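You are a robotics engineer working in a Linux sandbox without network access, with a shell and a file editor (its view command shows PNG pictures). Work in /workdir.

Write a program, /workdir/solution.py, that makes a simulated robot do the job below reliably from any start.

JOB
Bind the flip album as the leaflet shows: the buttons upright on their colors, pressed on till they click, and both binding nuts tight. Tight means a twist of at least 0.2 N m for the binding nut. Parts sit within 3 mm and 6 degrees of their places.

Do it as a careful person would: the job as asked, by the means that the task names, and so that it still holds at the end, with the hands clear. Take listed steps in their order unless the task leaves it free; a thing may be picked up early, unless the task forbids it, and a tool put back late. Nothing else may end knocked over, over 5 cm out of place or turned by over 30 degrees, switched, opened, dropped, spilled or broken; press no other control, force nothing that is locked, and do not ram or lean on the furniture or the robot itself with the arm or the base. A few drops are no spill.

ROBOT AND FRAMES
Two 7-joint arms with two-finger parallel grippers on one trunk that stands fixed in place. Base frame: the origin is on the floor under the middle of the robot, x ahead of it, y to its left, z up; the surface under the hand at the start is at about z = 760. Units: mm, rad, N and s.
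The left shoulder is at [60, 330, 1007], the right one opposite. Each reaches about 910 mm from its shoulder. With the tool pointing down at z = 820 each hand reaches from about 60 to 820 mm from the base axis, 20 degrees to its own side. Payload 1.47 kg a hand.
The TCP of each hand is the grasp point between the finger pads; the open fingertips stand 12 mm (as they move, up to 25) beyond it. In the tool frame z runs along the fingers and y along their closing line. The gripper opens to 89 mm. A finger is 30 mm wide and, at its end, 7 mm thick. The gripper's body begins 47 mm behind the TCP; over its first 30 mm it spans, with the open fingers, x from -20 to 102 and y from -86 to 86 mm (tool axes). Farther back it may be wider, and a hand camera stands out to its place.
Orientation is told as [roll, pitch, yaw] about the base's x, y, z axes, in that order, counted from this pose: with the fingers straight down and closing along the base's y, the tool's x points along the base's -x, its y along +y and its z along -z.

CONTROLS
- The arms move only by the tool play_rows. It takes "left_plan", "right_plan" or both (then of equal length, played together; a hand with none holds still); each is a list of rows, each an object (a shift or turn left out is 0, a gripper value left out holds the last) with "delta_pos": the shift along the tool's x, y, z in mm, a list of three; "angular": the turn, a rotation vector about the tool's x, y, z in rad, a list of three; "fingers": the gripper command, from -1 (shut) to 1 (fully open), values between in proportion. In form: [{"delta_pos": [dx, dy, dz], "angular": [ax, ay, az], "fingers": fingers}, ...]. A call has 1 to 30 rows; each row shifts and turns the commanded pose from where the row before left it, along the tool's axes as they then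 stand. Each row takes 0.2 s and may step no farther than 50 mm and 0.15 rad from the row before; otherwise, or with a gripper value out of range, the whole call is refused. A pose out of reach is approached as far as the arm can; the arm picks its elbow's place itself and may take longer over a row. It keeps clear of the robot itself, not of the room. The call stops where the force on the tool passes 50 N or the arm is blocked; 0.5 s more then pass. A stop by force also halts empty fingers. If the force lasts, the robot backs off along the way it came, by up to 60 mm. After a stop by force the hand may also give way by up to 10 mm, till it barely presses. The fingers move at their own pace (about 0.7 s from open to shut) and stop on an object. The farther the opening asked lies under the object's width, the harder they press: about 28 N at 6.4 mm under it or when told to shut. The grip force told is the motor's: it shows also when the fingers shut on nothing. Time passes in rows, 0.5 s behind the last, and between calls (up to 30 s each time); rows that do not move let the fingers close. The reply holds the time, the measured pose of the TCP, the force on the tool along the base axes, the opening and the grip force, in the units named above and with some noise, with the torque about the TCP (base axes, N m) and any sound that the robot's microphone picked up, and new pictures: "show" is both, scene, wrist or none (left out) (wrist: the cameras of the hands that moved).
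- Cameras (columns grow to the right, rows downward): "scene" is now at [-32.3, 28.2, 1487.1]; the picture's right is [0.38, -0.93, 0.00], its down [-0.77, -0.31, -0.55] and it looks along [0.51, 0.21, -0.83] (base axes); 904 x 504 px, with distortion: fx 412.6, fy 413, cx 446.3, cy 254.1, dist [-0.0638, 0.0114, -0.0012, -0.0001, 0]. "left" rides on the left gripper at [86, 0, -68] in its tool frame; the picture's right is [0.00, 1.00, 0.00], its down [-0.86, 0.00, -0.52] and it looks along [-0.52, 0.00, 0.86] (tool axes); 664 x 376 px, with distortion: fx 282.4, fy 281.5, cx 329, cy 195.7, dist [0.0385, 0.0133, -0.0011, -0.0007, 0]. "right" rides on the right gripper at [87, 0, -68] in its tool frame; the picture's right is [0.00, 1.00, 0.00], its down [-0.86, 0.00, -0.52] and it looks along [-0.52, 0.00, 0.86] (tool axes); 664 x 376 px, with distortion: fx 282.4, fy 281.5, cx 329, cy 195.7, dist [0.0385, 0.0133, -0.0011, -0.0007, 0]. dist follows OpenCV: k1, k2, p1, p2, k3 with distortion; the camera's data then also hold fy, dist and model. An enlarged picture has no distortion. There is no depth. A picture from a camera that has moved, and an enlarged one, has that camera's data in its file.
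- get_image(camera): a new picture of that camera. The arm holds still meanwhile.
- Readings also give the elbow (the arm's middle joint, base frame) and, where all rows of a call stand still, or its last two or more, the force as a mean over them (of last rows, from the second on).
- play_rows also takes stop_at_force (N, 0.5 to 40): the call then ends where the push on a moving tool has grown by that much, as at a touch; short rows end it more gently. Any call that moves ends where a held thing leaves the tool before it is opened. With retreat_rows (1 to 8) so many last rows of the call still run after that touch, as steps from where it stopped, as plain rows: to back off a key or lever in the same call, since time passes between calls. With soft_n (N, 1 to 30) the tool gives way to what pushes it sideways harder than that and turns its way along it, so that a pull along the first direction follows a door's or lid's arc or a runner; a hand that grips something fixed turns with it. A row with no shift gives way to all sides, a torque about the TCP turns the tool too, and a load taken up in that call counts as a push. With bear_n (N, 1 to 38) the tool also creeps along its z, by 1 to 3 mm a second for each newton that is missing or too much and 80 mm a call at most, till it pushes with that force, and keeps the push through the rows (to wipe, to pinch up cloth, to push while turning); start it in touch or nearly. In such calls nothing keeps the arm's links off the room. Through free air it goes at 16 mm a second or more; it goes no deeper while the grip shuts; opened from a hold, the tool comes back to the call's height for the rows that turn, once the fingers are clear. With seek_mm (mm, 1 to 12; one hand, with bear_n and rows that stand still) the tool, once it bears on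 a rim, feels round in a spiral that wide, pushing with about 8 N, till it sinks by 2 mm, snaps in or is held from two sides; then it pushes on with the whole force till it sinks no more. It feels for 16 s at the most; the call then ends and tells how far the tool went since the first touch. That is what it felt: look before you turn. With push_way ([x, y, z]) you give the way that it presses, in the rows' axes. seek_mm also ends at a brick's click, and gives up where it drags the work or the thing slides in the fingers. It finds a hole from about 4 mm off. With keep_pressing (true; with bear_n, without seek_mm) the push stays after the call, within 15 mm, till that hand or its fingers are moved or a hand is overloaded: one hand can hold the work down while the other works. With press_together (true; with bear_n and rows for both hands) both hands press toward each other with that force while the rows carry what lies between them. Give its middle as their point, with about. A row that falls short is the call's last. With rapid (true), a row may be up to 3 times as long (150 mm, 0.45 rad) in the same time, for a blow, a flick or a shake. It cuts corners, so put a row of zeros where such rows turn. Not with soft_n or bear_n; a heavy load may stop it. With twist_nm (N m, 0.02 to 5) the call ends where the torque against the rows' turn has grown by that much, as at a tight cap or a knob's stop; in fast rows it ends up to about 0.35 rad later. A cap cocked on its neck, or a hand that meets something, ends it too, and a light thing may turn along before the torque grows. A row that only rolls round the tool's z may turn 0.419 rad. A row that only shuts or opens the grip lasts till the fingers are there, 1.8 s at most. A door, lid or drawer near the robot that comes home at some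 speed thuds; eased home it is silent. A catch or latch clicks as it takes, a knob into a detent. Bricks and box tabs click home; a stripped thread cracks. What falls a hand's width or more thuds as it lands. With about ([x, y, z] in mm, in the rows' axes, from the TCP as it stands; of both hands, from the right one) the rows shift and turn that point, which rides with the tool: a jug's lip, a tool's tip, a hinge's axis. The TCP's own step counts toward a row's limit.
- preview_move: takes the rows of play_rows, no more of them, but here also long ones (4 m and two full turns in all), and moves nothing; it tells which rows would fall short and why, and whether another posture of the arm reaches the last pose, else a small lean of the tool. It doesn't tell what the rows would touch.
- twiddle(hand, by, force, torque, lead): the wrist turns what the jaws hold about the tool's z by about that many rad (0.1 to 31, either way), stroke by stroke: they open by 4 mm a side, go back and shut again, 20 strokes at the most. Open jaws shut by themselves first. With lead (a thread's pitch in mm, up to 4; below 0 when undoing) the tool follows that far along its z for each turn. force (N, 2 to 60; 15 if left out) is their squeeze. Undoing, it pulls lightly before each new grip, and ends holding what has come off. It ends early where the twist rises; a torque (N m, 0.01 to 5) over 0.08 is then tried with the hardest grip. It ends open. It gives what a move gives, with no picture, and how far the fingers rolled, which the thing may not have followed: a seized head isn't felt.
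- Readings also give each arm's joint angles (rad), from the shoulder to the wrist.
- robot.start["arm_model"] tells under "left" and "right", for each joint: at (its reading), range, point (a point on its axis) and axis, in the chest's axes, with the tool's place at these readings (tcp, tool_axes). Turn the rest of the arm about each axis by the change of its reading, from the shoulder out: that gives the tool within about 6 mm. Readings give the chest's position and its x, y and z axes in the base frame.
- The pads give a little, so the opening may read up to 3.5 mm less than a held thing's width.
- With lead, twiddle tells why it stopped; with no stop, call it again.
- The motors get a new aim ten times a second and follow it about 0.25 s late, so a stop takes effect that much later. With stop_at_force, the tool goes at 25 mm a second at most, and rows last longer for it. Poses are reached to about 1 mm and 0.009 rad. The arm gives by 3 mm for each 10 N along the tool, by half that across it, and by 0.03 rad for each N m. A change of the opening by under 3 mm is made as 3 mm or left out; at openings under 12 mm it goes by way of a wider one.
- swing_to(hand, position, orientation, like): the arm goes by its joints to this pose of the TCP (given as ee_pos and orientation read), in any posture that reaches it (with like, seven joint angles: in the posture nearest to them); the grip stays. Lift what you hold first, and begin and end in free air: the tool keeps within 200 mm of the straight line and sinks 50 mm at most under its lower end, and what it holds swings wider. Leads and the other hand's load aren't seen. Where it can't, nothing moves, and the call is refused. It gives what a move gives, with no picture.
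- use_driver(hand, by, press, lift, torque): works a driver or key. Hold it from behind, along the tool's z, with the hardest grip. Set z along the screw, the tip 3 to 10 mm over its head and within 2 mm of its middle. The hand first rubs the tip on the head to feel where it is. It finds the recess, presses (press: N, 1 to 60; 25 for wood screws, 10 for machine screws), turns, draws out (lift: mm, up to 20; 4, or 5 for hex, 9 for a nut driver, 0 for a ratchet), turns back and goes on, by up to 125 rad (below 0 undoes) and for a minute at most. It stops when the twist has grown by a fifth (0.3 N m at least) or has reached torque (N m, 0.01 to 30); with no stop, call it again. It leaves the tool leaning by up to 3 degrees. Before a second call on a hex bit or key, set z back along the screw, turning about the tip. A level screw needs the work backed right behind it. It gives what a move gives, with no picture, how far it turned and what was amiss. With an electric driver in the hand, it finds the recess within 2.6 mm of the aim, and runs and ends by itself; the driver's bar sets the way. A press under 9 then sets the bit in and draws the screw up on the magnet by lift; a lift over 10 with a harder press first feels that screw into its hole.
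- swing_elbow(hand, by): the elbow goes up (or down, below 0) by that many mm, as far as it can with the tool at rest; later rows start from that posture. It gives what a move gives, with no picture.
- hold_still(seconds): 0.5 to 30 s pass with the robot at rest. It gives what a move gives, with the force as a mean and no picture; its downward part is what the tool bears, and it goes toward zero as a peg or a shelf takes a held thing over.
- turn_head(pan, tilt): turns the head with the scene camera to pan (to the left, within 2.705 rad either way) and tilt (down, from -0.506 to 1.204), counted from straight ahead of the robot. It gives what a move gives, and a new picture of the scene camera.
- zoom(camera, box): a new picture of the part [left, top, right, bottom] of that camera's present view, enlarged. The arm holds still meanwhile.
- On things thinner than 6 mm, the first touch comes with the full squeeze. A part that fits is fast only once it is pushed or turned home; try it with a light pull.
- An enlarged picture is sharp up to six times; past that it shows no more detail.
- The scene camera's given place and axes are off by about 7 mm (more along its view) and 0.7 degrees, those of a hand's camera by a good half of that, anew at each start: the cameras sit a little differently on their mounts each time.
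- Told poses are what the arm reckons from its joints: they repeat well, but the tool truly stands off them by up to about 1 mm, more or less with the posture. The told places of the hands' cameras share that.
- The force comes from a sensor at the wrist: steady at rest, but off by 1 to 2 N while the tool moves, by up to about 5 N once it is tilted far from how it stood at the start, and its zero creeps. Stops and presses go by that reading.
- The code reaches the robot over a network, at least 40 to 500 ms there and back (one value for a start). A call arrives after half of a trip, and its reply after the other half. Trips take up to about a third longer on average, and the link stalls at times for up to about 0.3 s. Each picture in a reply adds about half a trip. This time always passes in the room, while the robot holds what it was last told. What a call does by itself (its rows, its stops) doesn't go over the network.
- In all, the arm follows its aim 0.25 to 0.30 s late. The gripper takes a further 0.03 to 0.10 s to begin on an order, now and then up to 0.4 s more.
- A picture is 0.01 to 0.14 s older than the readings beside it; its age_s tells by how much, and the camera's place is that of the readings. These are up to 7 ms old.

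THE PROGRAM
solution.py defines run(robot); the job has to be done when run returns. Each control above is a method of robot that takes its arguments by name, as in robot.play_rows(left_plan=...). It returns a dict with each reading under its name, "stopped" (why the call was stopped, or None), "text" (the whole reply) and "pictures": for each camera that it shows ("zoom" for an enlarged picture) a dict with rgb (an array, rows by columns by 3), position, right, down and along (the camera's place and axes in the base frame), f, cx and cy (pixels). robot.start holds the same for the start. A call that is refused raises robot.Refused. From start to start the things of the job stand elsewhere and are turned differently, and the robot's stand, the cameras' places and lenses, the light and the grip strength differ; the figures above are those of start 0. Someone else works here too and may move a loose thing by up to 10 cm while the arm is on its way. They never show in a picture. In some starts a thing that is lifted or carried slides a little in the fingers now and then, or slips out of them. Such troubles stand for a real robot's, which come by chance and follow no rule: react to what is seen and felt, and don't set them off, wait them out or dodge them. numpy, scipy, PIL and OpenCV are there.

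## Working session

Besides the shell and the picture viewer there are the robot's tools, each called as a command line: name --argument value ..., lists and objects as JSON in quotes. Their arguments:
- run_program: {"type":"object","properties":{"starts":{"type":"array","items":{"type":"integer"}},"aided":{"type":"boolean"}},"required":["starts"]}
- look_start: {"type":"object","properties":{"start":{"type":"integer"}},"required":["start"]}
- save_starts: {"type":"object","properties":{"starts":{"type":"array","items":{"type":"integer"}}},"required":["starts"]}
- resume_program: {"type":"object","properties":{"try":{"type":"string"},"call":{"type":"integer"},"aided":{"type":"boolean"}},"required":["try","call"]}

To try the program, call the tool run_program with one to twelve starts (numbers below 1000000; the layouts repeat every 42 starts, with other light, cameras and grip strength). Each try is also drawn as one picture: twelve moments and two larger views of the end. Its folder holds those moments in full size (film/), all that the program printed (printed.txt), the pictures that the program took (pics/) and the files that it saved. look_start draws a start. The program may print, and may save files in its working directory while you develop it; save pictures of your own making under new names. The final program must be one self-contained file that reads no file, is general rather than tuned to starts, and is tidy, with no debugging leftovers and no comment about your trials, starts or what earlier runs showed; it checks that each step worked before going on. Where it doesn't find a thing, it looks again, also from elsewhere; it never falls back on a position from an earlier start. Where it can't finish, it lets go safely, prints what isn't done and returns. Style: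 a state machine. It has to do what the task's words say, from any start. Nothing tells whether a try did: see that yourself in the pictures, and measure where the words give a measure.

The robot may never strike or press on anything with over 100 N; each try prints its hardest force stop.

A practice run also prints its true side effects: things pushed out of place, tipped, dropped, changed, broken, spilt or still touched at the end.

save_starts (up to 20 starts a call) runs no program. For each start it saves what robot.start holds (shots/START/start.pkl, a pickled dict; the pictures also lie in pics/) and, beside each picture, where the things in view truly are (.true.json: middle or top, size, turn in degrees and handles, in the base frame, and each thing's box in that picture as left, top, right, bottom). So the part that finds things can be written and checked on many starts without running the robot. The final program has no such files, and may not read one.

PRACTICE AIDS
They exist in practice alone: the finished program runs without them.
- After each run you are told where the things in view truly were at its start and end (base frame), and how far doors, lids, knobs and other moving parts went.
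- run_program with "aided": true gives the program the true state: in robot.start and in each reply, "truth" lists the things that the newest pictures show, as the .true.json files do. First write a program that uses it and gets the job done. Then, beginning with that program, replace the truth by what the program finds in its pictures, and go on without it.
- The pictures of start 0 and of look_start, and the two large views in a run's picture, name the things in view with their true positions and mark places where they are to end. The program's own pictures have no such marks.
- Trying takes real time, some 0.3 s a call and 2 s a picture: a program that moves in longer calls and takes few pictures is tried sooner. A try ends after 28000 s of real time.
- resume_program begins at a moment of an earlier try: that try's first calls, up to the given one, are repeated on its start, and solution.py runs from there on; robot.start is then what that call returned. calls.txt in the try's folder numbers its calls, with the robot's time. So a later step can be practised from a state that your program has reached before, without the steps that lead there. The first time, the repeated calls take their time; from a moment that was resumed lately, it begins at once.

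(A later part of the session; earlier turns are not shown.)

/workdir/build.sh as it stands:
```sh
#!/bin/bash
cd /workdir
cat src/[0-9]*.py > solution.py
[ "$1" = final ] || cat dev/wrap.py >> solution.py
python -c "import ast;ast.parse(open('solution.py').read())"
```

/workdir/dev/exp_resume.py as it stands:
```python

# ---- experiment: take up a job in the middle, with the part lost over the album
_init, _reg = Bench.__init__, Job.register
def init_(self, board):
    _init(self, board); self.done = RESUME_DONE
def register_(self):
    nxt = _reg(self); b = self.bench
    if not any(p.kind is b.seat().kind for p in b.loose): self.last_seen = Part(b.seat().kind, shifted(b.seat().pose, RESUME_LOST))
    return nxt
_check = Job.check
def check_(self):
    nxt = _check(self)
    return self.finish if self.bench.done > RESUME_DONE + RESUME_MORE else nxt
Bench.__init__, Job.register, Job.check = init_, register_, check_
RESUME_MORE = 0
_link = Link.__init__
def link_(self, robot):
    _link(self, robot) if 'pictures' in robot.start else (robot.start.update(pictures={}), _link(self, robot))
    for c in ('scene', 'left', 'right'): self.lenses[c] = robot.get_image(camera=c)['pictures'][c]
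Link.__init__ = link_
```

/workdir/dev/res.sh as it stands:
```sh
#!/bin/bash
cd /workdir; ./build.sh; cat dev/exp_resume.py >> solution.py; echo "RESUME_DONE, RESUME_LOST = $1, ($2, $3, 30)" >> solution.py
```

```bash
cd /workdir; cat src/60_plan.py
```

```text
# ---------------------------------------------------------------- planning

Grasp = namedtuple('Grasp', 'hand tool width gap')    # the tool's pose is in the part's frame
Plan = namedtuple('Plan', 'part grasp goal way')      # the way is 'bind', 'relay' or 'drag'
APPROACHES = ((12, 3, 0.0), (6, 1, 1.5))              # the opening over the width, the room round it, a penalty


@lru_cache(None)
def grips(kind):
    """All ways to hold a kind of part: the tool's poses in the part's frame, the widths and the penalties."""
    ways = []
    for hold in kind.holds:
        for turn, pitch, depth, offset in product(hold.headings, hold.pitches, hold.depths, hold.offsets):
            on_pad = np.clip(offset, -12, 12)
            tool = pose((offset - on_pad, 0, 0), (0, pitch, 0)) @ level(on_pad, 0, depth - fingertip(hold.width))
            tool = level(*hold.centre, turn) @ DOWN @ tool
            if hold.centre[2] > 0:  # on a sheet's relief the fingertips stay over the sheet
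                tool = raised(tool, max(0, 0.5 - moved(tool, gripper_body(hold.width, hold.width))[:, 2].min()))
            cost = hold.cost + 1.5 * abs(pitch - hold.pitches[0]) + 0.3 * (hold.depths[0] - depth) + abs(offset) / 16
            ways.append((tool, hold.width, cost))
    return [np.array(column) for column in zip(*ways)]


def laid_down(kind, grasp):
    """The most upright pose in which a part can be set down with this grasp, counted from the ground."""
    pitch = np.arctan2(grasp.tool[2, 0], -grasp.tool[2, 2])
    tilt = max(0.0, abs(pitch) - MOST_LEAN)
    if tilt > kind.rights_itself:
        tilt = np.ceil(tilt / (np.pi / 2)) * np.pi / 2
    T = pose(turn=-np.sign(pitch) * tilt * grasp.tool[:3, 1])
    return shifted(T, -np.array([*at_rest(kind, T)[:2, 3], moved(T, kind.body)[:, 2].min()]))


def at_rest(kind, T):
    """The pose of a part that is let go at T."""
    body = moved(T, kind.body)
    return turned(T, body[body[:, 2].argmin()], -lean_of(T)) if tilt_of(T) < kind.rights_itself else T


def drop(kind, grasp):
    """How far over the ground the part may be when it is set down with this grasp; the gripper gets there first."""
    body = gripper_body(grasp.width, grasp.width + RELEASE)
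    return max(MOST_DROP, 0.1 - moved(laid_down(kind, grasp) @ grasp.tool, body)[:, 2].min())


class Planner:
    """Finds ways to move one part. The first of the hands is preferred; so are closing lines other than
    the shunned ones, and fingers that keep away from what stands behind the board."""

    def __init__(self, bench, hands, shunned, part, ignoring=()):
        self.bench, self.hands, self.shunned, self.part = bench, hands, shunned, part
        self.relief = bench.relief(without=[part, *ignoring])

    def room(self, grasp, T, gap, margin):
        """How far the gripper stays over everything when it holds the part at T."""
        tool = T @ grasp.tool
        if not (grasp.hand.reaches(tool) and grasp.hand.reaches(raised(tool, 60))):
            return -np.inf
        return self.relief.room(moved(tool, gripper_body(grasp.width, grasp.width + gap)), margin)

    def grasps(self, T, makeshift, most_pitch=np.inf):
        """The proper or the makeshift grasps by which the part can be picked up at T, best first."""
        tools, widths, costs = grips(self.part.kind)
        placed = T @ tools
        usable = np.flatnonzero(((costs >= MAKESHIFT) == makeshift) & (tool_tilt(tools) <= most_pitch + 0.001)
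                                & (tool_tilt(placed) <= MOST_TOOL_TILT))
        costs = costs + 2.5 * tool_tilt(placed) + sum(1.5 * (np.abs(placed[:, :3, 1] @ line) > 0.9) for line in self.shunned)
        fingers = np.linalg.inv(self.bench.board)[0] @ placed
        behind = fingers[:, 3] + 15 * np.abs(fingers[:, 0]) + (widths / 2 + 20) * np.abs(fingers[:, 1]) - BOARD_HALF[0] - 20
        costs += (0.03 + 0.15 * len(self.shunned)) * np.maximum(0, behind)
        totals = costs[usable, None, None] + np.array([0, 0.5])[:, None] + [cost for _, _, cost in APPROACHES]
        for k, hand, approach in zip(*np.unravel_index(np.argsort(totals, axis=None, kind='stable'), totals.shape)):
            gap, margin, _ = APPROACHES[approach]
            grasp = Grasp(self.hands[hand], tools[usable[k]], widths[usable[k]], gap)
            if self.room(grasp, T, gap, margin) >= 0.2:
                yield grasp

    def fits(self, grasp, seat):
        """Whether the part, held like that, can be brought to this pose in the album."""
        kind = self.part.kind
        return self.room(grasp, seat, 1, kind.seat_margin) >= -kind.seat_drop

    def direct(self, T, makeshift=False):
        """A plan that takes the part from T straight into the album."""
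        kind = self.part.kind
        seats = [self.bench.seat().pose @ level(0, 0, 0, turn) for turn in kind.seat_turns]
        for grasp in self.grasps(T, makeshift, kind.seat_tilt):
            best_roll = MAX_ROLL if kind is NUT else grasp.hand.roll(T @ grasp.tool) / 2
            for seat in sorted(seats, key=lambda seat: abs(grasp.hand.roll(seat @ grasp.tool) - best_roll)):
                if self.fits(grasp, seat):
                    return Plan(self.part, grasp, seat, 'bind')
        return None

    def free_spots(self, perched):
        """Level poses with room for the part, on the bare board or perched on the spacers' rails: the roomy ones
        first, and of those the ones near the album."""
        kind, board = self.part.kind, self.bench.board
        body, spots = kind.body[::23] + kind.depth * UP, []
        places = lattice(span(-90, 90, 10), span(-360, 360, 15), [0])
        if perched:
            places = [moved(np.linalg.inv(board) @ riser.pose, (0, side * RAIL_Y, -SPACER.depth))
                      for riser in self.bench.risers if riser.kind is SPACER for side in (-1, 1)]
        for x, y, z in places:
            for turn in ALL_ROUND[::2]:
                spot = level(x, y, z, turn)
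                if np.all(np.abs(moved(spot, body)[:, :2]) < np.array(BOARD_HALF) - 20):
                    margins = [m for m in (8, 20, 30) if self.relief.room(moved(board @ spot, body), m) > -0.5]
                    if margins:
                        spots.append((np.hypot(x, y) - 6 * margins[-1], board @ spot))
                    elif kind.round:
                        break
        return [spot for _, spot in sorted(spots, key=lambda spot: spot[0])]

    def leads_on(self, T):
        """Whether the part can be bound from T or, if it is overturned there, be turned on."""
        T = at_rest(self.part.kind, T)
        if tilt_of(T) > MOST_TOOL_TILT:
            return any(self.grasps(T, False))
        return self.direct(T) or self.part.kind.depth < 4 and self.direct(T, True)

    def relay(self, grasps, onward=True, far_from=()):
        """A plan that sets the part down on a free spot far from these parts; with onward, on one from where
        the job goes on."""
        kind, verdicts = self.part.kind, {}
        drops = sorted(((drop(kind, grasp), grasp) for grasp in islice(grasps, 400)), key=lambda pair: pair[0])
        drops = [pair for pair in drops[:12] if pair[0] <= (RIGHTING_DROP if kind.round else MOST_DROP)]
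        if not drops:
            return None
        perched = onward and kind is WASHER and tilt_of(laid_down(kind, drops[0][1])) > 3  # for the fingers to get under it
        spots = [T for T in self.free_spots(perched) if all(apart(T, part.pose) > 150 for part in far_from)]
        for height, grasp in drops:
            for T in spots @ laid_down(kind, grasp) if spots else ():
                room = self.room(grasp, T, RELEASE, 4) if grasp.hand.at_ease(T @ grasp.tool) else -np.inf
                key = T.round(1).tobytes()
                if room >= -height:
                    if onward and key not in verdicts and len(verdicts) < 40:
                        verdicts[key] = self.leads_on(T)
                    if not onward or verdicts.get(key):
                        return Plan(self.part, grasp, raised(T, max(0, -room)), 'relay')
        return None

    def drag(self):
        """A plan that drags the part, with the fingertips on its top, to a bare spot where it can be picked up."""
        kind, T, tips = self.part.kind, self.part.pose, gripper_body(TIP_OPENING, TIP_OPENING)
        lying = T if tilt_of(T) > (MOST_TOOL_TILT if kind.round else np.pi / 2) else levelled(T)
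        lying = raised(lying, BOARD_Z - moved(lying, kind.body)[:, 2].min())
        surface = Relief(self.bench.board, np.inf, self.part.body)
        tools = [tool_at(self.part.middle + aside, turn)
                 for aside, turn in product(ring(0, 1) + ring(6, 8) + ring(12, 8), ALL_ROUND)]
        tools = [raised(tool, -surface.room(moved(tool, tips))) for tool in tools]
        tools = [tool for tool in tools if self.relief.room(moved(tool, tips), 1) > 1]
        for distance, direction in product(span(15, 125, 10), ring(1, 16) if tools else ()):
            shifts, goal = span(4, distance, 4)[:, None, None] * direction, shifted(lying, distance * direction)
            if (abs(self.relief.room(moved(goal, kind.body[::5]))) < 0.5 and self.relief.room(self.part.body[::5] + shifts).min() > -2.5
                    and (self.direct(goal) or any(self.relay(self.grasps(goal, way), False) for way in {False, kind.depth < 4}))):
                for tool, hand in product(tools, self.hands):
                    if (hand.reaches(tool) and hand.reaches(shifted(tool, distance * direction + 60 * UP))
                            and self.relief.room(moved(tool, tips) + shifts, 1).min() > 1):
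                        return Plan(self.part, Grasp(hand, np.linalg.inv(T) @ tool, TIP_OPENING, 0), goal, 'drag')
        return None


def viewpoints(hand, relief, target, first_heading, distance):
    """Poses from which a hand's camera has a clear view of a point, best first."""
    outward = np.cross((0, 0, 1), hand.shoulder - target)
    for tilt, turn in product((0, 0.2, 0.4, 0.6), sorted(wrapped(ALL_ROUND), key=abs)):
        tool = tool_at(target, first_heading + turn, tilt * outward / np.linalg.norm(outward)) @ level(-20, 0, -distance)
        sight = np.linspace(target, (tool @ hand.mount)[:3, 3], 80)[6:]
        if (hand.reaches(tool) and relief.room(sight, 3) > 0
                and relief.room(moved(tool, gripper_body(LOOKING_OPENING, LOOKING_OPENING)), 8) >= CLEARANCE):
            yield tool
```

```bash
cd /workdir; sed -n 1,290p src/70_job.py
```

```text
# ---------------------------------------------------------------- the job

TILES = (-315, -105, 105, 315)  # the places along the board of which the head takes enlarged pictures
CHART_HEIGHT = 11.0             # of the loose parts' tops over the board


class Job:
    """The state machine. Each state returns the next one, or raises a Setback, which leads to recover."""

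    def __init__(self, robot):
        self.link = Link(robot)
        self.hands = [Hand(self.link, 'left'), Hand(self.link, 'right')]  # the hand at work comes first
        self.bench = self.part = self.plan = None
        self.begin_step()

    @property
    def hand(self):
        return self.hands[0]

    def run(self):
        state = self.survey
        while state:
            try:
                state = state()
            except Setback as setback:
                print(f'Setback: {setback}.')
                self.setbacks += 1
                state = self.recover if self.setbacks <= MAX_SETBACKS else self.give_up

    # ------------------------------------------------------------ states

    def survey(self):
        """Finds the board and the parts with the head camera."""
        for hand in self.hands:
            hand.go(hand.rest_pose(), 40.0)
            hand.straighten()
        views, board = self.head_views()
        self.bench = Bench(levelled(board, BOARD_Z))
        for sighting in sightings(self.head_charts(views, board), self.bench.wanted(), self.bench.bound()):
            _, part, view = sighting
            if len(part.kind.riser):
                self.bench.risers.append(Part(part.kind, view.slid(levelled(part.pose), RISER_Z + part.kind.depth)))
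                self.bench.loose.append(self.bench.risers[-1])
            else:
                self.bench.loose.append(settled(sighting, self.bench.relief(), 11))
        return self.register

    def register(self):
        """Measures the album with a hand camera, and moves all that the head has found to match."""
        bench = self.bench
        sheet = bench.top_sheet()
        score, seen, view = measure(self.inspect(sheet, 30, np.pi / 2 + self.setbacks, 130), sheet, 20, sheet.kind.yaws(0.07))
        if score < sheet.kind.least_score:
            raise Setback('the album does not show clearly')
        bench.move(view.slid(levelled(seen.pose), sheet.pose[2, 3]) @ np.linalg.inv(sheet.pose))
        bench.registered = True
        return self.choose

    def choose(self):
        """Plans how to get a part for the step at hand into the album."""
        bench = self.bench
        if bench.done == len(STEPS):
            return self.finish
        if self.relays > MAX_RELAYS:
            return self.give_up
        if self.hand.wound and not any(part.seen_by for part in bench.loose):
            self.park()
        seat = bench.seat()
        parts = [part for part in bench.loose if part.kind is seat.kind]
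        if not parts:
            return self.search
        parts = [part for part in parts if part not in bench.risers] or parts
        parts.sort(key=lambda part: (not part.seen_by, apart(part.pose, seat.pose)))
        self.plan = next(filter(None, self.plans(parts)), None)
        self.part = self.plan.part if self.plan else parts[0]
        if self.plan and self.plan.grasp.hand in self.part.seen_by:
            return self.drag if self.plan.way == 'drag' else self.pick
        if self.plan or not self.part.seen_by:
            return self.look
        if bench.wall == WALL_X:
            bench.wall, self.part.seen_by = WALL_X + WALL_GAPS, []
        elif bench.clutter:
            bench.clutter = []
        else:
            self.forget(self.part)
            raise Setback(f'there is no way to pick up the {seat.kind.name}')
        return self.choose

    def look(self):
        """Measures the chosen part from near by, with the hand that is to pick it up."""
        part, first = self.part, heading(self.hand.pose)
        if self.plan:
            self.employ(self.plan.grasp.hand)
            first = heading(part.pose @ self.plan.grasp.tool)
        meant = self.hand
        if not self.examine(part, first):
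            self.forget(part)
            raise Setback(f'the {part.kind.name} is not where it was seen')
        part.seen_by.append(meant)
        return self.choose

    def drag(self):
        """Drags a part into the open with a light touch of the fingertips."""
        part, grasp, goal, _ = self.plan
        self.employ(grasp.hand)
        hand, tool = self.hand, part.pose @ grasp.tool
        hand.travel(raised(tool, 20), self.bench.relief(), grasp.width)
        free = hand.push
        if hand.approach(tool, UP, (8, -4)) < 4:
            hand.ease(free + 1)
            hand.go(shifted(hand.aim, (goal[:3, 3] - part.pose[:3, 3]) * (1, 1, 0)), 3.0, bear_n=TOUCH + 1)
        part.pose, part.seen_by = goal, []
        self.relays, self.shunned = self.relays + 1, []
        self.withdraw()
        return self.choose

    def pick(self):
        part, grasp = self.plan.part, self.plan.grasp
        self.employ(grasp.hand)
        hand, seen = self.hand, shifted(part.pose, part.offset)
        tool, up = seen @ grasp.tool, seen[:3, 2] if tilt_of(seen) < MOST_TOOL_TILT else UP
        for other in self.bench.loose:
            other.seen_by = []
        hand.travel(shifted(tool, 30 * up), self.bench.relief(), grasp.width + grasp.gap)
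        free = hand.push
        grounded = self.bench.relief(without=[part]).room(moved(part.pose @ grasp.tool, hand.body(grasp.width))) < 1
        if hand.approach(tool, up, (22, 12, -3 if grounded else 0)) > 2.5 + grounded:
            self.bench.clutter.append(hand.fingertips())
            self.shunned.append(tool[:3, 1])
            raise Setback(f'the fingers met something over the {part.kind.name}')
        hand.ease(free)
        before = hand.pose
        hand.grip(grasp.width - SQUEEZE)
        if not hand.holds(grasp.width) or (hand.pose[:3, 3] - before[:3, 3]) @ up > 2:
            hand.grip(grasp.width + grasp.gap)
            self.shunned.append(tool[:3, 1])
            raise Setback(f'the fingers did not get hold of the {part.kind.name}')
        held = np.linalg.inv(hand.pose) @ seen
        centring = (np.linalg.inv(grasp.tool) - held)[1, 3]
        hand.load = Load(part.kind, shifted(held, (0, centring, 0)), grasp.width)
        self.bench.loose.remove(part)
        hand.go(shifted(hand.aim, 12 * up), 6.0)
        return self.carry

    def carry(self):
        """Brings the part over its free spot, or over the album to where the marks show past it."""
        hand, bench, relief = self.hand, self.bench, self.bench.relief()
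        tool = self.plan.goal @ self.plan.grasp.tool
        if self.plan.way == 'relay':
            hand.travel(raised(tool, 20), relief)
            return self.set_down
        tool = raised(tool, ALBUM_Z + POST_HEIGHT + CLEARANCE + hand.load.kind.depth - self.plan.goal[2, 3])
        marks = np.vstack([moved(mark, ring(FIELD_RADIUS, 8) if hand.load.kind in BUTTONS else [(0, 0, 0), (0, 0, -THREAD_LENGTH)])
                           for mark in bench.marks()])
        around = (shifted(tool, aside) for radius in span(0, 100, 5) for aside in ring(radius, 12))
        around = (T for T in around if hand.reaches(T) and not relief.overreach(moved(T, hand.body())))
        hand.travel(next(hand.sighting_poses(around, marks, 7 + min(self.setbacks, 5)), tool), relief)
        return self.align

    def unload(self):
        """Plans to set down the part that the hand holds."""
        planner = Planner(self.bench, self.hands, [], self.hand.carried)
        self.plan = planner.relay([self.plan.grasp]) or planner.relay([self.plan.grasp], onward=False)
        if self.plan is None:
            raise Setback('there is no free spot')
        return self.carry

    def set_down(self):
        hand, goal, free = self.hand, self.plan.goal, self.hand.push
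        hand.approach(goal @ self.plan.grasp.tool, UP, (6, -3))
        hand.ease(free)
        kind = hand.release().kind
        height = self.bench.relief().room(moved(goal, kind.body))
        self.bench.loose.append(Part(kind, at_rest(kind, raised(goal, -height))))
        self.relays += 1
        self.withdraw()
        return self.choose

    def align(self):
        """Measures how the part sits in the fingers, and where the album stands."""
        hand, kind = self.hand, self.hand.load.kind
        seen = measure_load(hand)
        if seen is not None:
            hand.load = hand.load._replace(pose=np.linalg.inv(hand.pose) @ seen)
        elif self.setbacks < 5:
            raise Setback(f'the {kind.name} does not show clearly in the fingers')
        self.plan = self.plan._replace(grasp=self.plan.grasp._replace(tool=np.linalg.inv(hand.load.pose)))
        if tool_tilt(self.plan.grasp.tool) > kind.seat_tilt + 0.15:
            return self.unload
        self.bench.album = find_album(hand, self.bench, 15 if self.setbacks > self.misses else 6)
        return self.insert

    def insert(self):
        """Lowers the part onto the posts or its peg till it rests."""
        hand, kind = self.hand, self.hand.load.kind
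        seat = self.bench.seat().pose
        turn = min(kind.seat_turns, key=lambda turn: abs(wrapped(yaw_of(hand.carried.pose) - yaw_of(seat) - turn)))
        tool = seat @ level(0, 0, 0, turn) @ self.plan.grasp.tool
        if self.misses > 1:
            tool = shifted(tool, ring(1.0, 5)[2 * self.misses % 5])
        entry, rest = kind.heights(STEPS[self.bench.done].seat)
        hand.go(raised(tool, hand.pose[2, 3] - tool[2, 3]), 12.0)
        self.placing, free = True, hand.force
        highest, lowest = max(entry - 3, rest + 1.5 + 0.2 * self.misses), max(entry - 5, rest - 4)
        height = hand.approach(tool, UP, (entry + 6, entry + 2.5, lowest))
        for _ in range(2):
            if highest < height < entry + 2:
                aside = hand.coax(free)
                tool, self.bench.album = shifted(tool, aside), shifted(self.bench.album, aside)
                height = hand.approach(tool, UP, (lowest,))
        if height > highest or (kind is NUT and height < rest - 3):
            self.misses += 1
            raise Setback(f'the {kind.name} did not go on')
        return self.press if kind in BUTTONS else self.start_nut if kind is NUT else self.slide

    def slide(self):
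        """Leads the part down the posts, joggling it where it catches."""
        hand = self.hand
        home = raised(hand.aim, self.bench.seat().pose[2, 3] - hand.carried.pose[2, 3])
        height, width = hand.pose[2, 3] - home[2, 3], hand.load.width
        lowest = max(0, -self.bench.relief().room(moved(home, gripper_body(width, width))))
        for aside, force in zip([np.zeros(3)] * 2 + ring(0.7, 3), (TOUCH + 1, 6, 6, 6, PUSH)):
            if height > lowest + 3.5:
                height = hand.approach(shifted(home, aside), UP, [h for h in (3, -2) if h < height - 1], force)
        hand.ease()
        return self.let_go

    def press(self):
        """Presses the button on till it clicks, unless it has slid in the fingers since it was measured."""
        seen = measure_load(self.hand)
        if seen is not None and self.setbacks < 3:
            slip = np.linalg.inv(self.hand.carried.pose) @ seen
            if np.hypot(*slip[:2, 3]) > 1.5 or abs(yaw_of(slip)) > 0.05 or tilt_of(slip) > 0.08:
                raise Setback('the button has slid in the fingers')
        self.press_down()
        return self.let_go

    def push(self):
        """Pushes a part that isn't quite home down with the fingertips."""
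        hand, bench, seat = self.hand, self.bench, self.bench.seat()
        spot = moved(seat.pose, seat.kind.holes).mean(0) if len(seat.kind.holes) else seat.pose[:3, 3]
        tool = self.across_album(spot + UP * fingertip(TIP_OPENING))
        hand.travel(raised(tool, ALBUM_Z + POST_HEIGHT + CLEARANCE - spot[2]), bench.relief(plus=[seat]), TIP_OPENING)
        if seat.kind in BUTTONS:
            if hand.approach(tool, UP, (10, -1)) > -0.5:
                self.press_down()
        else:
            hand.approach(tool, UP, (4, -2), PUSH)
        self.withdraw()
        return self.check

    def swivel(self):
        """Turns a button upright on its peg, in strokes that are short enough for the gap between its neighbours."""
        hand, seat, width = self.hand, self.bench.seat(), 2 * Button.radius
        strokes = int(abs(self.skew) / 0.4) + 1
        tool = self.across_album(seat.pose[:3, 3] + UP * (fingertip(width) - 7))
        first, last = (tool_at(tool[:3, 3], heading(tool) + share * self.skew / strokes) for share in (0.5, -0.5))
        hand.travel(raised(first, 20), self.bench.relief(plus=[seat]), width + 2 * RELEASE)
        if hand.approach(first, UP, (10, 0)) > 2.5:
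            raise Setback('the fingers do not get round the button')
        for _ in range(strokes):
            hand.go(first)
            hand.grip(width - SQUEEZE)
            hand.go(last)
            hand.grip(width + RELEASE)
        self.withdraw()
        return self.check

    def start_nut(self):
        """Turns the nut about its post as far as the wrist goes, so that the thread takes it."""
        hand = self.hand
        hand.play(screwing(hand.aim, hand.carried.pose[:3, 3], hand.present_roll() + MAX_ROLL - 0.5, 0.14))
        hand.release()
        return self.tighten

    def tighten(self):
        """Runs the nut down with the fingertips, then turns it with the hardest grip till the twist is enough."""
        hand, seat, width = self.hand, self.bench.seat().pose, 2 * NUT.radius
        tool = tool_at(seat[:3, 3] + UP * (fingertip(width) - 5), hand.bearing(hand.pose) - np.pi)
        hand.travel(raised(tool, 25), self.bench.relief(plus=[Part(NUT, raised(seat, 7))]), width + 12)
        if hand.approach(tool, UP, (0,)) > 3:
            raise Setback('the fingers do not get round the nut')
        for _ in range(3):
            hand.twiddle(NUT_RUN)
            hand.grip(width + 12)
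            hand.go(tool)
            self.fast = hand.wrench(seat[:3, 3], width) >= LEAST_TWIST
            hand.grip(width + 12)
            if self.fast:
                break
```

```bash
cd /workdir; sed -n 291,560p src/70_job.py
```

```text
            hand.go(tool)
        self.withdraw()
        return self.check

    def let_go(self):
        self.hand.release()
        self.withdraw()
        return self.check

    def check(self):
        """Looks whether the part sits in its place, and helps it there if it is on its way."""
        bench, kind = self.bench, self.bench.seat().kind
        _, rest = kind.heights(STEPS[bench.done].seat)
        score, miss = self.seating(rest)
        started = score >= kind.least_score - 0.15 and np.hypot(*miss[:2, 3]) < 4
        if started and kind.seated(miss) and (self.fast or not rest):
            self.skew = yaw_of(miss)
            if kind in BUTTONS and score >= kind.least_score and abs(self.skew) > MOST_SKEW:
                self.relays += 1
                return self.swivel if self.relays <= MAX_RELAYS else self.give_up
            bench.done, bench.clutter, bench.wall = bench.done + 1, [], WALL_X
            self.begin_step()
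            return self.choose
        if self.helps < 2 and (started or not (rest or self.helps)):
            self.helps += 1
            return self.tighten if kind is NUT else self.push
        if not (started and kind is NUT):
            self.placing, self.fast, self.helps, self.last_seen = False, False, 0, bench.seat()
        raise Setback(f'the {kind.name} is not in its place')

    def search(self):
        """Looks for a part that is missing for the step at hand, till a find stands a close look."""
        bench, kind, false = self.bench, self.bench.seat().kind, []
        lost, self.last_seen = self.last_seen, None
        for sighting in self.finds(lost, false):
            part = settled(sighting, bench.relief(), 4)
            if self.examine(part, heading(self.hand.pose)):
                bench.loose.append(part)
                return self.choose
            false.append(part)
        if not any(part.kind is kind for part in bench.loose):
            self.last_seen = lost
        bench.wall = WALL_X + WALL_GAPS
        self.setbacks += 2
        raise Setback(f'the {kind.name} is nowhere to be seen')

    def recover(self):
        """Lifts the hand clear and takes the job up again."""
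        if self.bench is None:
            return self.survey
        hand = self.hand
        if hand.lost:
            self.last_seen, hand.lost = hand.lost, None
        self.withdraw()
        if hand.wound:
            self.park()
        if hand.load:
            self.placing = False
            return self.carry if self.plan and self.setbacks % 4 else self.unload
        if not self.bench.registered:
            return self.register
        return self.check if self.placing else self.search if self.last_seen else self.choose

    def give_up(self):
        """Sets down what the hand holds, if need be right where it is, and tells what is left undone."""
        hand = self.hand
        with suppress(Setback):
            for state in (self.withdraw, self.unload, self.carry, self.set_down) if hand.load else ():
                state()
        with suppress(Setback):
            if hand.load:
                hand.approach(raised(hand.aim, TABLE_Z - hand.pose[2, 3]), UP, (0,))
                hand.release()
            if self.bench:
                self.withdraw()
                self.park()
        print('Not done:', ', '.join(step.kind.name for step in STEPS[self.bench.done if self.bench else 0:]))

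    def finish(self):
        with suppress(Setback):
            self.park()
        print('The album is bound.')

    # ------------------------------------------------------------ what the states share

    def begin_step(self):
        self.setbacks = self.misses = self.helps = self.relays = 0
        self.shunned = []       # closing lines along which a grasp has failed
        self.placing = False    # whether the part may be in the album by now
        self.fast = False       # whether the button has been pressed on, or the nut turned tight
        self.skew = 0.0         # how far the part has shown to be turned in its place
        self.last_seen = None   # a part that has gone missing, as it was last seen

    def plans(self, parts):
        """Plans for these parts, the simplest first; the last resorts are to move a neighbour out of the
        way, and to drag the part, which comes first once several grasps have failed."""
        planners = [Planner(self.bench, self.hands, self.shunned, part) for part in parts]
        part = parts[0]
        if len(self.shunned) > 2:
            yield planners[0].drag()
        for makeshift in (False, True):
            yield from (planner.direct(planner.part.pose, makeshift) for planner in planners)
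            yield from (planner.relay(planner.grasps(planner.part.pose, makeshift)) for planner in planners)
        if part.seen_by:
            if not any(planners[0].grasps(part.pose, False)):
                yield from self.clearings(part, lambda planner: any(planner.grasps(part.pose, False)))
            yield planners[0].drag()
            yield from self.clearings(part, Planner.drag)

    def clearings(self, part, gets_on):
        """Plans that move a neighbour of a part away, if a planner gets on without it, or without all the nearest."""
        near = sorted(set(self.bench.loose) - {part}, key=lambda other: apart(part.pose, other.pose))[:3]
        for group in (*([other] for other in near), near):
            for other in group if gets_on(Planner(self.bench, self.hands, [], part, group)) else ():
                planner = Planner(self.bench, self.hands, self.shunned, other)
                yield planner.relay(planner.grasps(other.pose, False), onward=False, far_from=[part])

    def across_album(self, place):
        """The tool's pose at this place, with the fingers closing across the row of buttons."""
        tools = [tool_at(place, yaw_of(self.bench.album) + turn) for turn in ACROSS]
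        return min(tools, key=lambda tool: abs(self.hand.roll(tool)) + 9 * (not self.hand.reaches(tool)))

    def press_down(self):
        """Presses straight down till something clicks or the push is as hard as a button can need."""
        hand, lowest = self.hand, self.bench.seat().pose[2, 3] + fingertip(self.hand.opening) - 12
        self.link.heard = ''
        for _ in range(4):
            hard = hand.go(raised(hand.aim, -8), 0.8, stop_at_force=PRESS - hand.push) or hand.push > PRESS - 5
            self.fast = 'snap' in self.link.heard or (hard and self.helps > 0)
            if hard or self.fast or hand.pose[2, 3] < lowest:
                break
        hand.ease()

    def examine(self, part, first_heading):
        """Measures a loose part from near by. Returns whether it is there, and not one that is known already."""
        bench = self.bench
        twins = [other for other in bench.bound() + bench.loose if other.kind is part.kind and other is not part]
        headings, (x, y, z) = [first_heading, first_heading + np.pi / 2], part.pose[:3, 2]
        if not part.kind.round and abs(z) < 0.95:
            headings.insert(0, np.arctan2(-y * z, -x * z))  # the camera faces a part that leans
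        with suppress(OutOfSight):
            for turn in headings:
                view = self.inspect(part, 22, turn)
                sighting = measure_loose(view, part)
                if sighting.score >= part.kind.least_score and not any(same_place(sighting.part, twin) for twin in twins):
                    bench.update(part, sighting)
                    bench.clutter.append(find_clutter(view, bench, part))
                    part.seen_by.append(self.hand)
                    return True
        return False

    def seating(self, highest):
        """How clearly the step's part shows in its place or up to so far over it, and its pose counted from that
        place. Unless it clearly sits well, it is looked at from three sides."""
        fits = []
        for turn in (0, np.pi / 2, -np.pi / 2):
            view = self.inspect(self.bench.seat(), 12, heading(self.hand.pose) + turn)
            seat = self.bench.seat()
            higher = [raised(seat.pose, height) for height in span(0, highest, 3.5)[1:]]
            score, seen, _ = measure(view, seat, 4, seat.kind.yaws(np.pi if seat.kind.round else 0.05), higher)
            fits.append((score, np.linalg.inv(seat.pose) @ seen.pose))
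            if score >= seat.kind.least_score and seat.kind.seated(fits[-1][1]):
                return fits[-1]
        return max(fits, key=lambda fit: fit[0])

    def forget(self, part):
        """Has a part searched for anew."""
        self.last_seen = part
        self.bench.loose.remove(part)

    def withdraw(self):
        """Lifts the hand straight up till it and its load are over everything near."""
        hand = self.hand
        room = self.bench.relief().room(moved(hand.pose, hand.body()), 8)
        if room < 2 * CLEARANCE:
            hand.go(raised(hand.aim, min(2 * CLEARANCE - room, 70)), 8.0)

    def park(self):
        hand = self.hand
        if hand.wound or apart(hand.pose, hand.rest_pose()) > 20:
            with suppress(Setback):
                hand.travel(hand.rest_pose(), self.bench.relief())
            hand.straighten()

    def employ(self, hand):
        """Puts a hand to work while the other one rests."""
        if hand is not self.hand:
            self.park()
            self.hands.reverse()
            self.bench.album = levelled(self.bench.album, ALBUM_Z)  # each arm reckons heights a little differently
        if not hand.calibrated:
            place = moved(self.bench.board, (-30, np.clip(hand.shoulder[1] - self.bench.board[1, 3], -250, 0), 130))
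            hand.travel(tool_at(place, hand.side * np.pi / 2 + 0.2 * self.setbacks), self.bench.relief())
            hand.calibrate()

    def inspect(self, part, margin, first_heading, distance=110):
        """A view of a part from near by, with the hand at work if that gets there."""
        relief, target = self.bench.relief(without=[part]), np.array([*part.middle[:2], part.body[:, 2].max()])
        for hand in list(self.hands):
            tool = next(viewpoints(hand, relief, target, first_heading, distance), None)
            if tool is not None:
                self.employ(hand)
                hand.travel(tool, self.bench.relief(plus=[part]), LOOKING_OPENING)
                return hand.view_past(part.body[::7], margin)
        raise OutOfSight(f'no hand gets a view of the {part.kind.name}')

    def head_views(self):
        """Enlarged pictures along the board, and the board's pose as the head camera has it."""
        for turn in (None, (0.0, 0.95), (0.4, 0.95), (-0.4, 0.95)):
            reply = self.link.call('turn_head', pan=turn[0], tilt=turn[1]) if turn else self.link.call('get_image', camera='scene')
            wide = View(reply['pictures']['scene'])
            board = find_board(wide)
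            if board is not None:
                views = [View(self.link.zoom('scene', wide.camera, moved(board, lattice([-150, 160], [y - 150, y + 150], [0]))))
                         for y in TILES]
                return views, fit_board(views, board)
        raise Setback('the board is not in sight')

    def head_charts(self, views, board):
        relief = self.bench.relief(without=self.bench.loose)
        for view in views:
            view.camera = self.bench.board @ np.linalg.inv(board) @ view.camera
        return [Chart(view, relief, (0, y, CHART_HEIGHT), (relief.wall + 6, 175)) for view, y in zip(views, TILES)]

    def hand_charts(self, x, y, first_heading):
        """Charts of the ground round this place of the board, and of the album's top."""
        bench = self.bench
        margin, top = 70 if bench.seat().kind.round else 110, bench.top_sheet().pose[2, 3] - BOARD_Z
        view = self.inspect(Part(WASHER, bench.board @ level(x, y, 70)), margin, first_heading + np.pi * self.setbacks, 120)
        relief = bench.relief(without=bench.loose)
        return [Chart(view, relief, (x, y, CHART_HEIGHT), (170, 170)), Chart(view, relief, (0, 0, top + 6), (50, 80))]

    def finds(self, lost, false):
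        """Sightings of what may be the missing part, other than the false ones: round the place where it was
        last seen, from the head, and all along the board."""
        bench, near = self.bench, []
        wanted = Counter({bench.seat().kind: 2})

        def known():
            return bench.bound() + bench.loose + false

        for turn in ACROSS if lost else ():
            x, y, _ = moved(np.linalg.inv(bench.board), lost.middle)
            charts = self.hand_charts(np.clip(x, -60, 60), np.clip(y, -400, 400), turn)
            yield from sightings(charts, wanted, known())
            if not lost.kind.round:
                yield from find_fallen(charts[0], lost, known(), 0)
                near.append(charts[0])
        for chart in near if bench.seat().kind in SHEETS else ():
            yield from find_fallen(chart, lost, known(), np.pi)
        self.park()
        yield from sightings(self.head_charts(*self.head_views()), wanted, known())
        for y in span(-360, 360, 120):
            yield from sightings(self.hand_charts(0, y, np.pi / 2), wanted, known())


def run(robot):
    Job(robot).run()
```

```bash
cd /workdir; cp -r src dev/src_047; dev/res.sh 7 -50 60; tail -3 solution.py; ls runs | tail -5
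```

```text
    for c in ('scene', 'left', 'right'): self.lenses[c] = robot.get_image(camera=c)['pictures'][c]
Link.__init__ = link_
RESUME_DONE, RESUME_LOST = 7, (-50, 60, 30)
044_start60
044_start61
045_start58
046_start60
047_start58
```

resume_program --try "044_start60" --call 256 --aided true

```text
start 60: the program ran to its end; ended at 660 s after 49 calls; force stops 0; side effects: none; picture: runs/048_start60/film.png
truly, at the start (base frame, mm): spacer strip middle [437.0, -190.0, 778.0], turned -90.0 degrees; green album page middle [473.0, 295.0, 779.0], turned -90.0 degrees; spacer strip middle [481.0, -190.0, 778.0], turned -90.0 degrees; cream album page middle [577.0, 450.0, 779.0], turned -90.0 degrees; spacer strip middle [525.0, -190.0, 778.0], turned -90.0 degrees; purple album page middle [473.0, -35.0, 779.0], turned -90.0 degrees; spacer strip middle [569.0, -190.0, 778.0], turned -90.0 degrees; orange album page middle [473.0, 450.0, 779.0], turned -90.0 degrees; spacer strip middle [613.0, -190.0, 778.0], turned -90.0 degrees; album front cover middle [577.0, 295.0, 778.0], turned -90.0 degrees; washer middle [445.0, 160.0, 776.0], turned -90.0 degrees; washer middle [445.0, 100.0, 776.0], turned -90.0 degrees; pumpkin button middle [586.0, 138.0, 771.0], turned -104.0 degrees; ghost button middle [653.0, -111.0, 765.0], turned 61.0 degrees; cat button middle [630.0, -65.0, 771.0], turned -51.0 degrees; bat button middle [647.0, 256.0, 769.0], turned 45.0 degrees
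truly, at the end (base frame, mm): spacer strip middle [434.0, -190.0, 778.0], turned -90.0 degrees; green album page middle [521.0, 130.0, 791.0], turned -90.0 degrees; cream album page middle [521.0, 130.0, 799.0], turned -90.0 degrees; purple album page middle [522.0, 130.0, 806.0], turned -90.0 degrees; spacer strip middle [542.0, 130.0, 792.0], turned -90.0 degrees; orange album page middle [522.0, 129.0, 814.0], turned -90.0 degrees; spacer strip middle [542.0, 130.0, 807.0], turned -90.0 degrees; album front cover middle [573.0, 295.0, 778.0], turned -90.0 degrees; washer middle [422.0, 155.0, 768.0], turned -54.0 degrees; washer middle [441.0, 100.0, 776.0], turned -90.0 degrees; pumpkin button middle [582.0, 138.0, 771.0], turned -104.0 degrees; ghost button middle [653.0, -111.0, 765.0], turned 61.0 degrees; cat button middle [627.0, -65.0, 771.0], turned -51.0 degrees; bat button middle [646.0, 256.0, 768.0], turned 44.0 degrees; binding nut middle [627.0, 187.0, 775.0], turned 103.0 degrees; binding nut middle [634.0, 356.0, 775.0], turned 72.0 degrees
The album is bound.
```

```bash
cd /workdir; dev/res.sh 5 -40 -30; tail -1 solution.py; tail -30 runs/048_start60/printed.txt | cut -c1-200
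```

```text
RESUME_DONE, RESUME_LOST = 5, (-40, -30, 30)
The album is bound.
```

resume_program --try "044_start45" --call 148 --aided true

```text
start 45: the program ran to its end; ended at 350 s after 53 calls; force stops 0; side effects: none; picture: runs/049_start45/film.png
truly, at the start (base frame, mm): spacer strip middle [337.0, -90.0, 778.0], turned -90.0 degrees; green album page middle [373.0, 395.0, 779.0], turned -90.0 degrees; spacer strip middle [381.0, -90.0, 778.0], turned -90.0 degrees; cream album page middle [477.0, 550.0, 779.0], turned -90.0 degrees; spacer strip middle [425.0, -90.0, 778.0], turned -90.0 degrees; purple album page middle [373.0, 65.0, 779.0], turned -90.0 degrees; spacer strip middle [469.0, -90.0, 778.0], turned -90.0 degrees; orange album page middle [373.0, 550.0, 779.0], turned -90.0 degrees; spacer strip middle [513.0, -90.0, 778.0], turned -90.0 degrees; album front cover middle [477.0, 395.0, 778.0], turned -90.0 degrees; washer middle [345.0, 260.0, 776.0], turned -90.0 degrees; washer middle [345.0, 200.0, 776.0], turned -90.0 degrees; pumpkin button middle [467.0, 93.0, 771.0], turned -131.0 degrees; ghost button middle [543.0, 88.0, 770.0], turned 115.0 degrees; cat button middle [547.0, 250.0, 768.0], turned -12.0 degrees; bat button middle [505.0, 271.0, 771.0], turned 57.0 degrees
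truly, at the end (base frame, mm): spacer strip middle [337.0, -90.0, 778.0], turned -90.0 degrees; green album page middle [424.0, 230.0, 791.0], turned -90.0 degrees; spacer strip middle [444.0, 230.0, 800.0], turned -90.0 degrees; cream album page middle [424.0, 230.0, 799.0], turned -90.0 degrees; purple album page middle [380.0, 191.0, 789.0], turned -90.0 degrees; orange album page middle [373.0, 550.0, 779.0], turned -90.0 degrees; spacer strip middle [513.0, -90.0, 778.0], turned -90.0 degrees; album front cover middle [477.0, 395.0, 778.0], turned -90.0 degrees; washer middle [345.0, 260.0, 776.0], turned -90.0 degrees; washer middle [358.0, 198.0, 773.0], turned -72.0 degrees; pumpkin button middle [467.0, 93.0, 771.0], turned -131.0 degrees; ghost button middle [543.0, 88.0, 770.0], turned 115.0 degrees; cat button middle [547.0, 250.0, 768.0], turned -12.0 degrees; bat button middle [505.0, 271.0, 771.0], turned 57.0 degrees; binding nut middle [549.0, 368.0, 769.0], turned -130.0 degrees; binding nut middle [507.0, 230.0, 775.0], turned -90.0 degrees
Not done: purple page, spacer, orange page, spacer, front cover, pumpkin button, ghost button, cat button, bat button, washer, washer, nut, nut
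```

```bash
cd /workdir; ls runs/049_start45 runs/049_start45/pics | head -60; cat dev/lg.sh; cat dev/tail.sh; cat dev/wrap.py
```

```text
runs/049_start45:
calls.txt
film
film.png
log.txt
pics
printed.txt
solution.py
views.pkl

runs/049_start45/pics:
179_scene.json
179_scene.png
180_left.json
180_left.png
181_right.json
181_right.png
186_scene.json
186_scene.png
187_zoom.json
187_zoom.png
188_zoom.json
188_zoom.png
189_zoom.json
189_zoom.png
190_zoom.json
190_zoom.png
194_zoom.json
194_zoom.png
196_zoom.json
196_zoom.png
198_zoom.json
198_zoom.png
200_zoom.json
200_zoom.png
202_zoom.json
202_zoom.png
204_zoom.json
204_zoom.png
207_zoom.json
207_zoom.png
209_zoom.json
209_zoom.png
212_zoom.json
212_zoom.png
215_zoom.json
215_zoom.png
217_zoom.json
217_zoom.png
219_zoom.json
219_zoom.png
221_zoom.json
221_zoom.png
223_zoom.json
223_zoom.png
227_zoom.json
227_zoom.png
229_zoom.json
229_zoom.png
231_zoom.json
#!/bin/bash
# lg.sh run t0 t1 [width]
awk -v a=$2 -v b=$3 '$1>=a && $1<=b' /workdir/runs/$1/log.txt | sed 's/  */ /g; s/\[ /[/g; s/ \]/]/g; s/stopped in row \([0-9]*\) ([a-z]* hand): the force on the tool changed.*/TOUCH r\1/; s/ play / /; s/ (after call/ (c/' | cut -c1-${4:-190}
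#!/bin/bash
# tail.sh RUN_startN lines : the log from the last DROP on
f=/workdir/runs/$1/log.txt
n=$(grep -n 'DROP' $f | tail -1 | cut -d: -f1)
tail -n +${n:-1} $f | grep -v ' c[0-9]* \|CHOOSE\|RECOVER\|sightings.* 0 of\|mark#\|album shift\|CARRY\|PICK\|LOOK\|INSERT\|SLIDE\|LET_GO\|ALIGN' | sed 's/ G \[.*goal/ goal/; s/ shift \[[^]]*\]//' | cut -c1-175 | sed -n "$2"


# ================================================================ development wrapper
import pickle, time, traceback, builtins
print = builtins.print
np.set_printoptions(precision=2, suppress=True, linewidth=220)
_log = open('log.txt', 'w')
_job = None
_views = []
def log(*a):
    builtins.print(f"{_job.link.now['t']:7.1f}", *a, file=_log, flush=True)
def desc(T): return f'{T[:3,3]} yaw {np.degrees(yaw_of(T)):.1f} lean {np.round(np.degrees(lean_of(T)[:2]),1)}'
def truth_of(part):
    n = part.kind.name
    tt = [t for t in (_job.link.now.get('truth') or []) if t['name'].split()[0] == n.split()[0] or n in t['name']]
    if not tt: return ''
    c = part.middle + (part.pose[:3, 2] * 3 if 'page' in n else part.pose[:3, 2] * 2.2 if 'cover' in n else 0)
    t = min(tt, key=lambda t: np.linalg.norm(c - t['centre']))
    return f"| err {c - t['centre']} true yaw {t['yaw']} tilt {t['tilt']}"
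def keep(tag, view, kind, T):
    _views.append(dict(tag=tag, t=_job.link.now['t'], jpg=cv2.imencode('.png', view.rgb)[1], camera=view.camera, f=view.f, centre=view.centre,
                       hidden=cv2.imencode('.png', view.hidden)[1], kind=kind, T=T, done=_job.bench.done, album=_job.bench.album, truth=_job.link.now.get('truth'), tool=_job.hand.pose, opening=_job.hand.opening))
_measure, _find_album, _sightings, _find_mark = measure, find_album, sightings, find_mark
_quiet = [False]
def measure(view, part, *a, **k):
    s = _measure(view, part, *a, **k)
    if not _quiet[0]:
        d = np.linalg.inv(part.pose) @ s.part.pose
        log(f'   measure#{len(_views)}', part.kind.name, f'{s.score:.2f}', 'shift', s.part.pose[:3, 3] - part.pose[:3, 3], f'turn {np.degrees(turn_of(d))}', desc(s.part.pose), truth_of(s.part))
        keep('measure', view, part.kind.name, (part.pose, s.part.pose))
    return s
_measure_loose = measure_loose
def measure_loose(view, part):
    q, _quiet[0] = _quiet[0], True
    try: s = _measure_loose(view, part)
    finally: _quiet[0] = q
    if not q:
        log(f'   measure#{len(_views)}', part.kind.name, f'{s.score:.2f}', 'shift', s.part.middle - part.middle, f'tilt {np.degrees(tilt_of(s.part.pose)):.0f}', desc(s.part.pose), truth_of(s.part))
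        keep('measure', view, part.kind.name, (part.pose, s.part.pose))
    return s
def find_mark(hand, outline, T, *within):
    global locate
    l0 = locate
    def l1(view, *a, **k):
        o = l0(view, *a, **k)
        log(f'   mark#{len(_views)} {o[1]:.2f} shift', o[0][:3, 3] - T[:3, 3]); keep('mark', view, outline.__name__, (T, o[0])); return o
    locate = l1
    try: return _find_mark(hand, outline, T, *within)
    finally: locate = l0
def find_album(hand, bench, within):
    T = _find_album(hand, bench, within)
    log('   album shift', T[:3, 3] - bench.album[:3, 3], desc(T))
    return T
_refine = refine
def refine(views, outline, T, spread, reaches):
    o = _refine(views, outline, T, spread, reaches)
    if tuple(reaches) == (0.8, 0.5, 0.3):
        k = _job.hand.load.kind
        log(f'   holes#{len(_views)} {o[1]:.2f} shift', o[0][:3, 3] - T[:3, 3], 'turn', np.degrees(turn_of(np.linalg.inv(T) @ o[0])), truth_of(Part(k, o[0])))
        for v in views: keep('holes', v, k.name, (T, o[0]))
    return o
def sightings(charts, wanted, known):
    _quiet[0] = True
    try: out = _sightings(charts, wanted, known)
    finally: _quiet[0] = False
    log(f'   sightings#{len(_views)}', len(out), 'of', sum(wanted.values()), 'missing', [k.name for k in wanted - Counter(s.part.kind for s in out)])
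    for s in out:
        if len(out) < 6 or s.part.kind.round: log('      ', s.part.kind.name, f'{s.score:.2f}', desc(np.linalg.inv(_job.bench.board) @ s.part.pose), f'tilt {np.degrees(tilt_of(s.part.pose)):.0f}')
    for c in charts: keep('chart', c.view, 'chart', (c.relief.board, c.frame))
    return out
_find_fallen = find_fallen
def find_fallen(chart, part, known, roll):
    view = chart.view
    out = _find_fallen(chart, part, known, roll)
    for s in out: log(f'   fallen#{len(_views)}', part.kind.name, f'{s.score:.2f}', 'shift', s.part.middle - part.middle, desc(s.part.pose), truth_of(s.part))
    keep('fallen', view, part.kind.name, (part.pose, out[0].part.pose if out else part.pose))
    return out
def run(robot):
    global _job, print
    job = _job = Job(robot)
    call = job.link.call
    ncalls = [0]
    def logged(control, **k):
        r = call(control, **k); ncalls[0] += 1
        h = next((n for n in ('left', 'right') if n + '_plan' in k or k.get('hand') == n), None)
        if h:
            log(f'      c{ncalls[0]}', control[:4], h[0], len(k.get(h + '_plan', [])), k.get('stop_at_force', k.get('twist_nm', '')), np.array(r[h + '_ee_pos']), np.array(r[h + '_orientation']), 'F', np.array(r[h + '_ft_force']), 'w', r[h + '_gripper_width'], r[h + '_grasp_force'],
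                r.get('heard') or '', f"q {np.round(r[h + '_joint angles'], 1)}" if len(k.get(h + '_plan', [])) > 10 or control == 'swing_elbow' else '', f"Tz {r[h + '_torque'][2]}" if job.bench and job.bench.done > 15 else '', r.get('fingers rolled', ''), (r['stopped'] or '')[:110])
        return r
    job.link.call = logged
    def traced(name):
        f = getattr(job, name)
        def g():
            log(name.upper(), f'step {job.bench.done if job.bench else -1} (after call {ncalls[0]})')
            t0 = time.process_time()
            try: nxt = f()
            except Setback as e:
                log('!! SETBACK', e)
                if 'no way' in str(e):
                    b = job.bench; P = lambda ps: [(p.kind.name, p.pose) for p in ps]
                    pickle.dump(dict(board=b.board, album=b.album, done=b.done, wall=b.wall, loose=P(b.loose), risers=P(b.risers), part=P([job.last_seen]), now={k: v for k, v in job.link.now.items() if k != 'pictures'}), open(f"noway{int(job.link.now['t'])}.pkl", 'wb'))
                raise
            if name == 'choose' and job.plan and job.bench.done < 18:
                p = job.plan; g_ = p.grasp
                log('   plan', p.part.kind.name, g_.hand.name, p.way.upper(), 'gap', g_.gap, 'w', g_.width, 'G', desc(g_.tool @ DOWN), 'tool', desc(p.part.pose @ g_.tool @ DOWN), 'goal', desc(p.goal), f'cpu {time.process_time()-t0:.1f}')
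            if name == 'calibrate': pass
            return nxt
        return g
    for name in 'survey register choose look drag pick carry unload slide set_down align insert press push swivel start_nut tighten let_go check search recover give_up finish'.split():
        if hasattr(job, name): setattr(job, name, traced(name))
    print_ = print
    print = lambda *a: None if str(a[0]).startswith('Setback') else print_(*a)
    try: job.run()
    except Exception:
        log(traceback.format_exc()); print(traceback.format_exc()[-600:])
    log('END', job.bench and job.bench.done)
    pickle.dump(_views, open('views.pkl', 'wb'))
```

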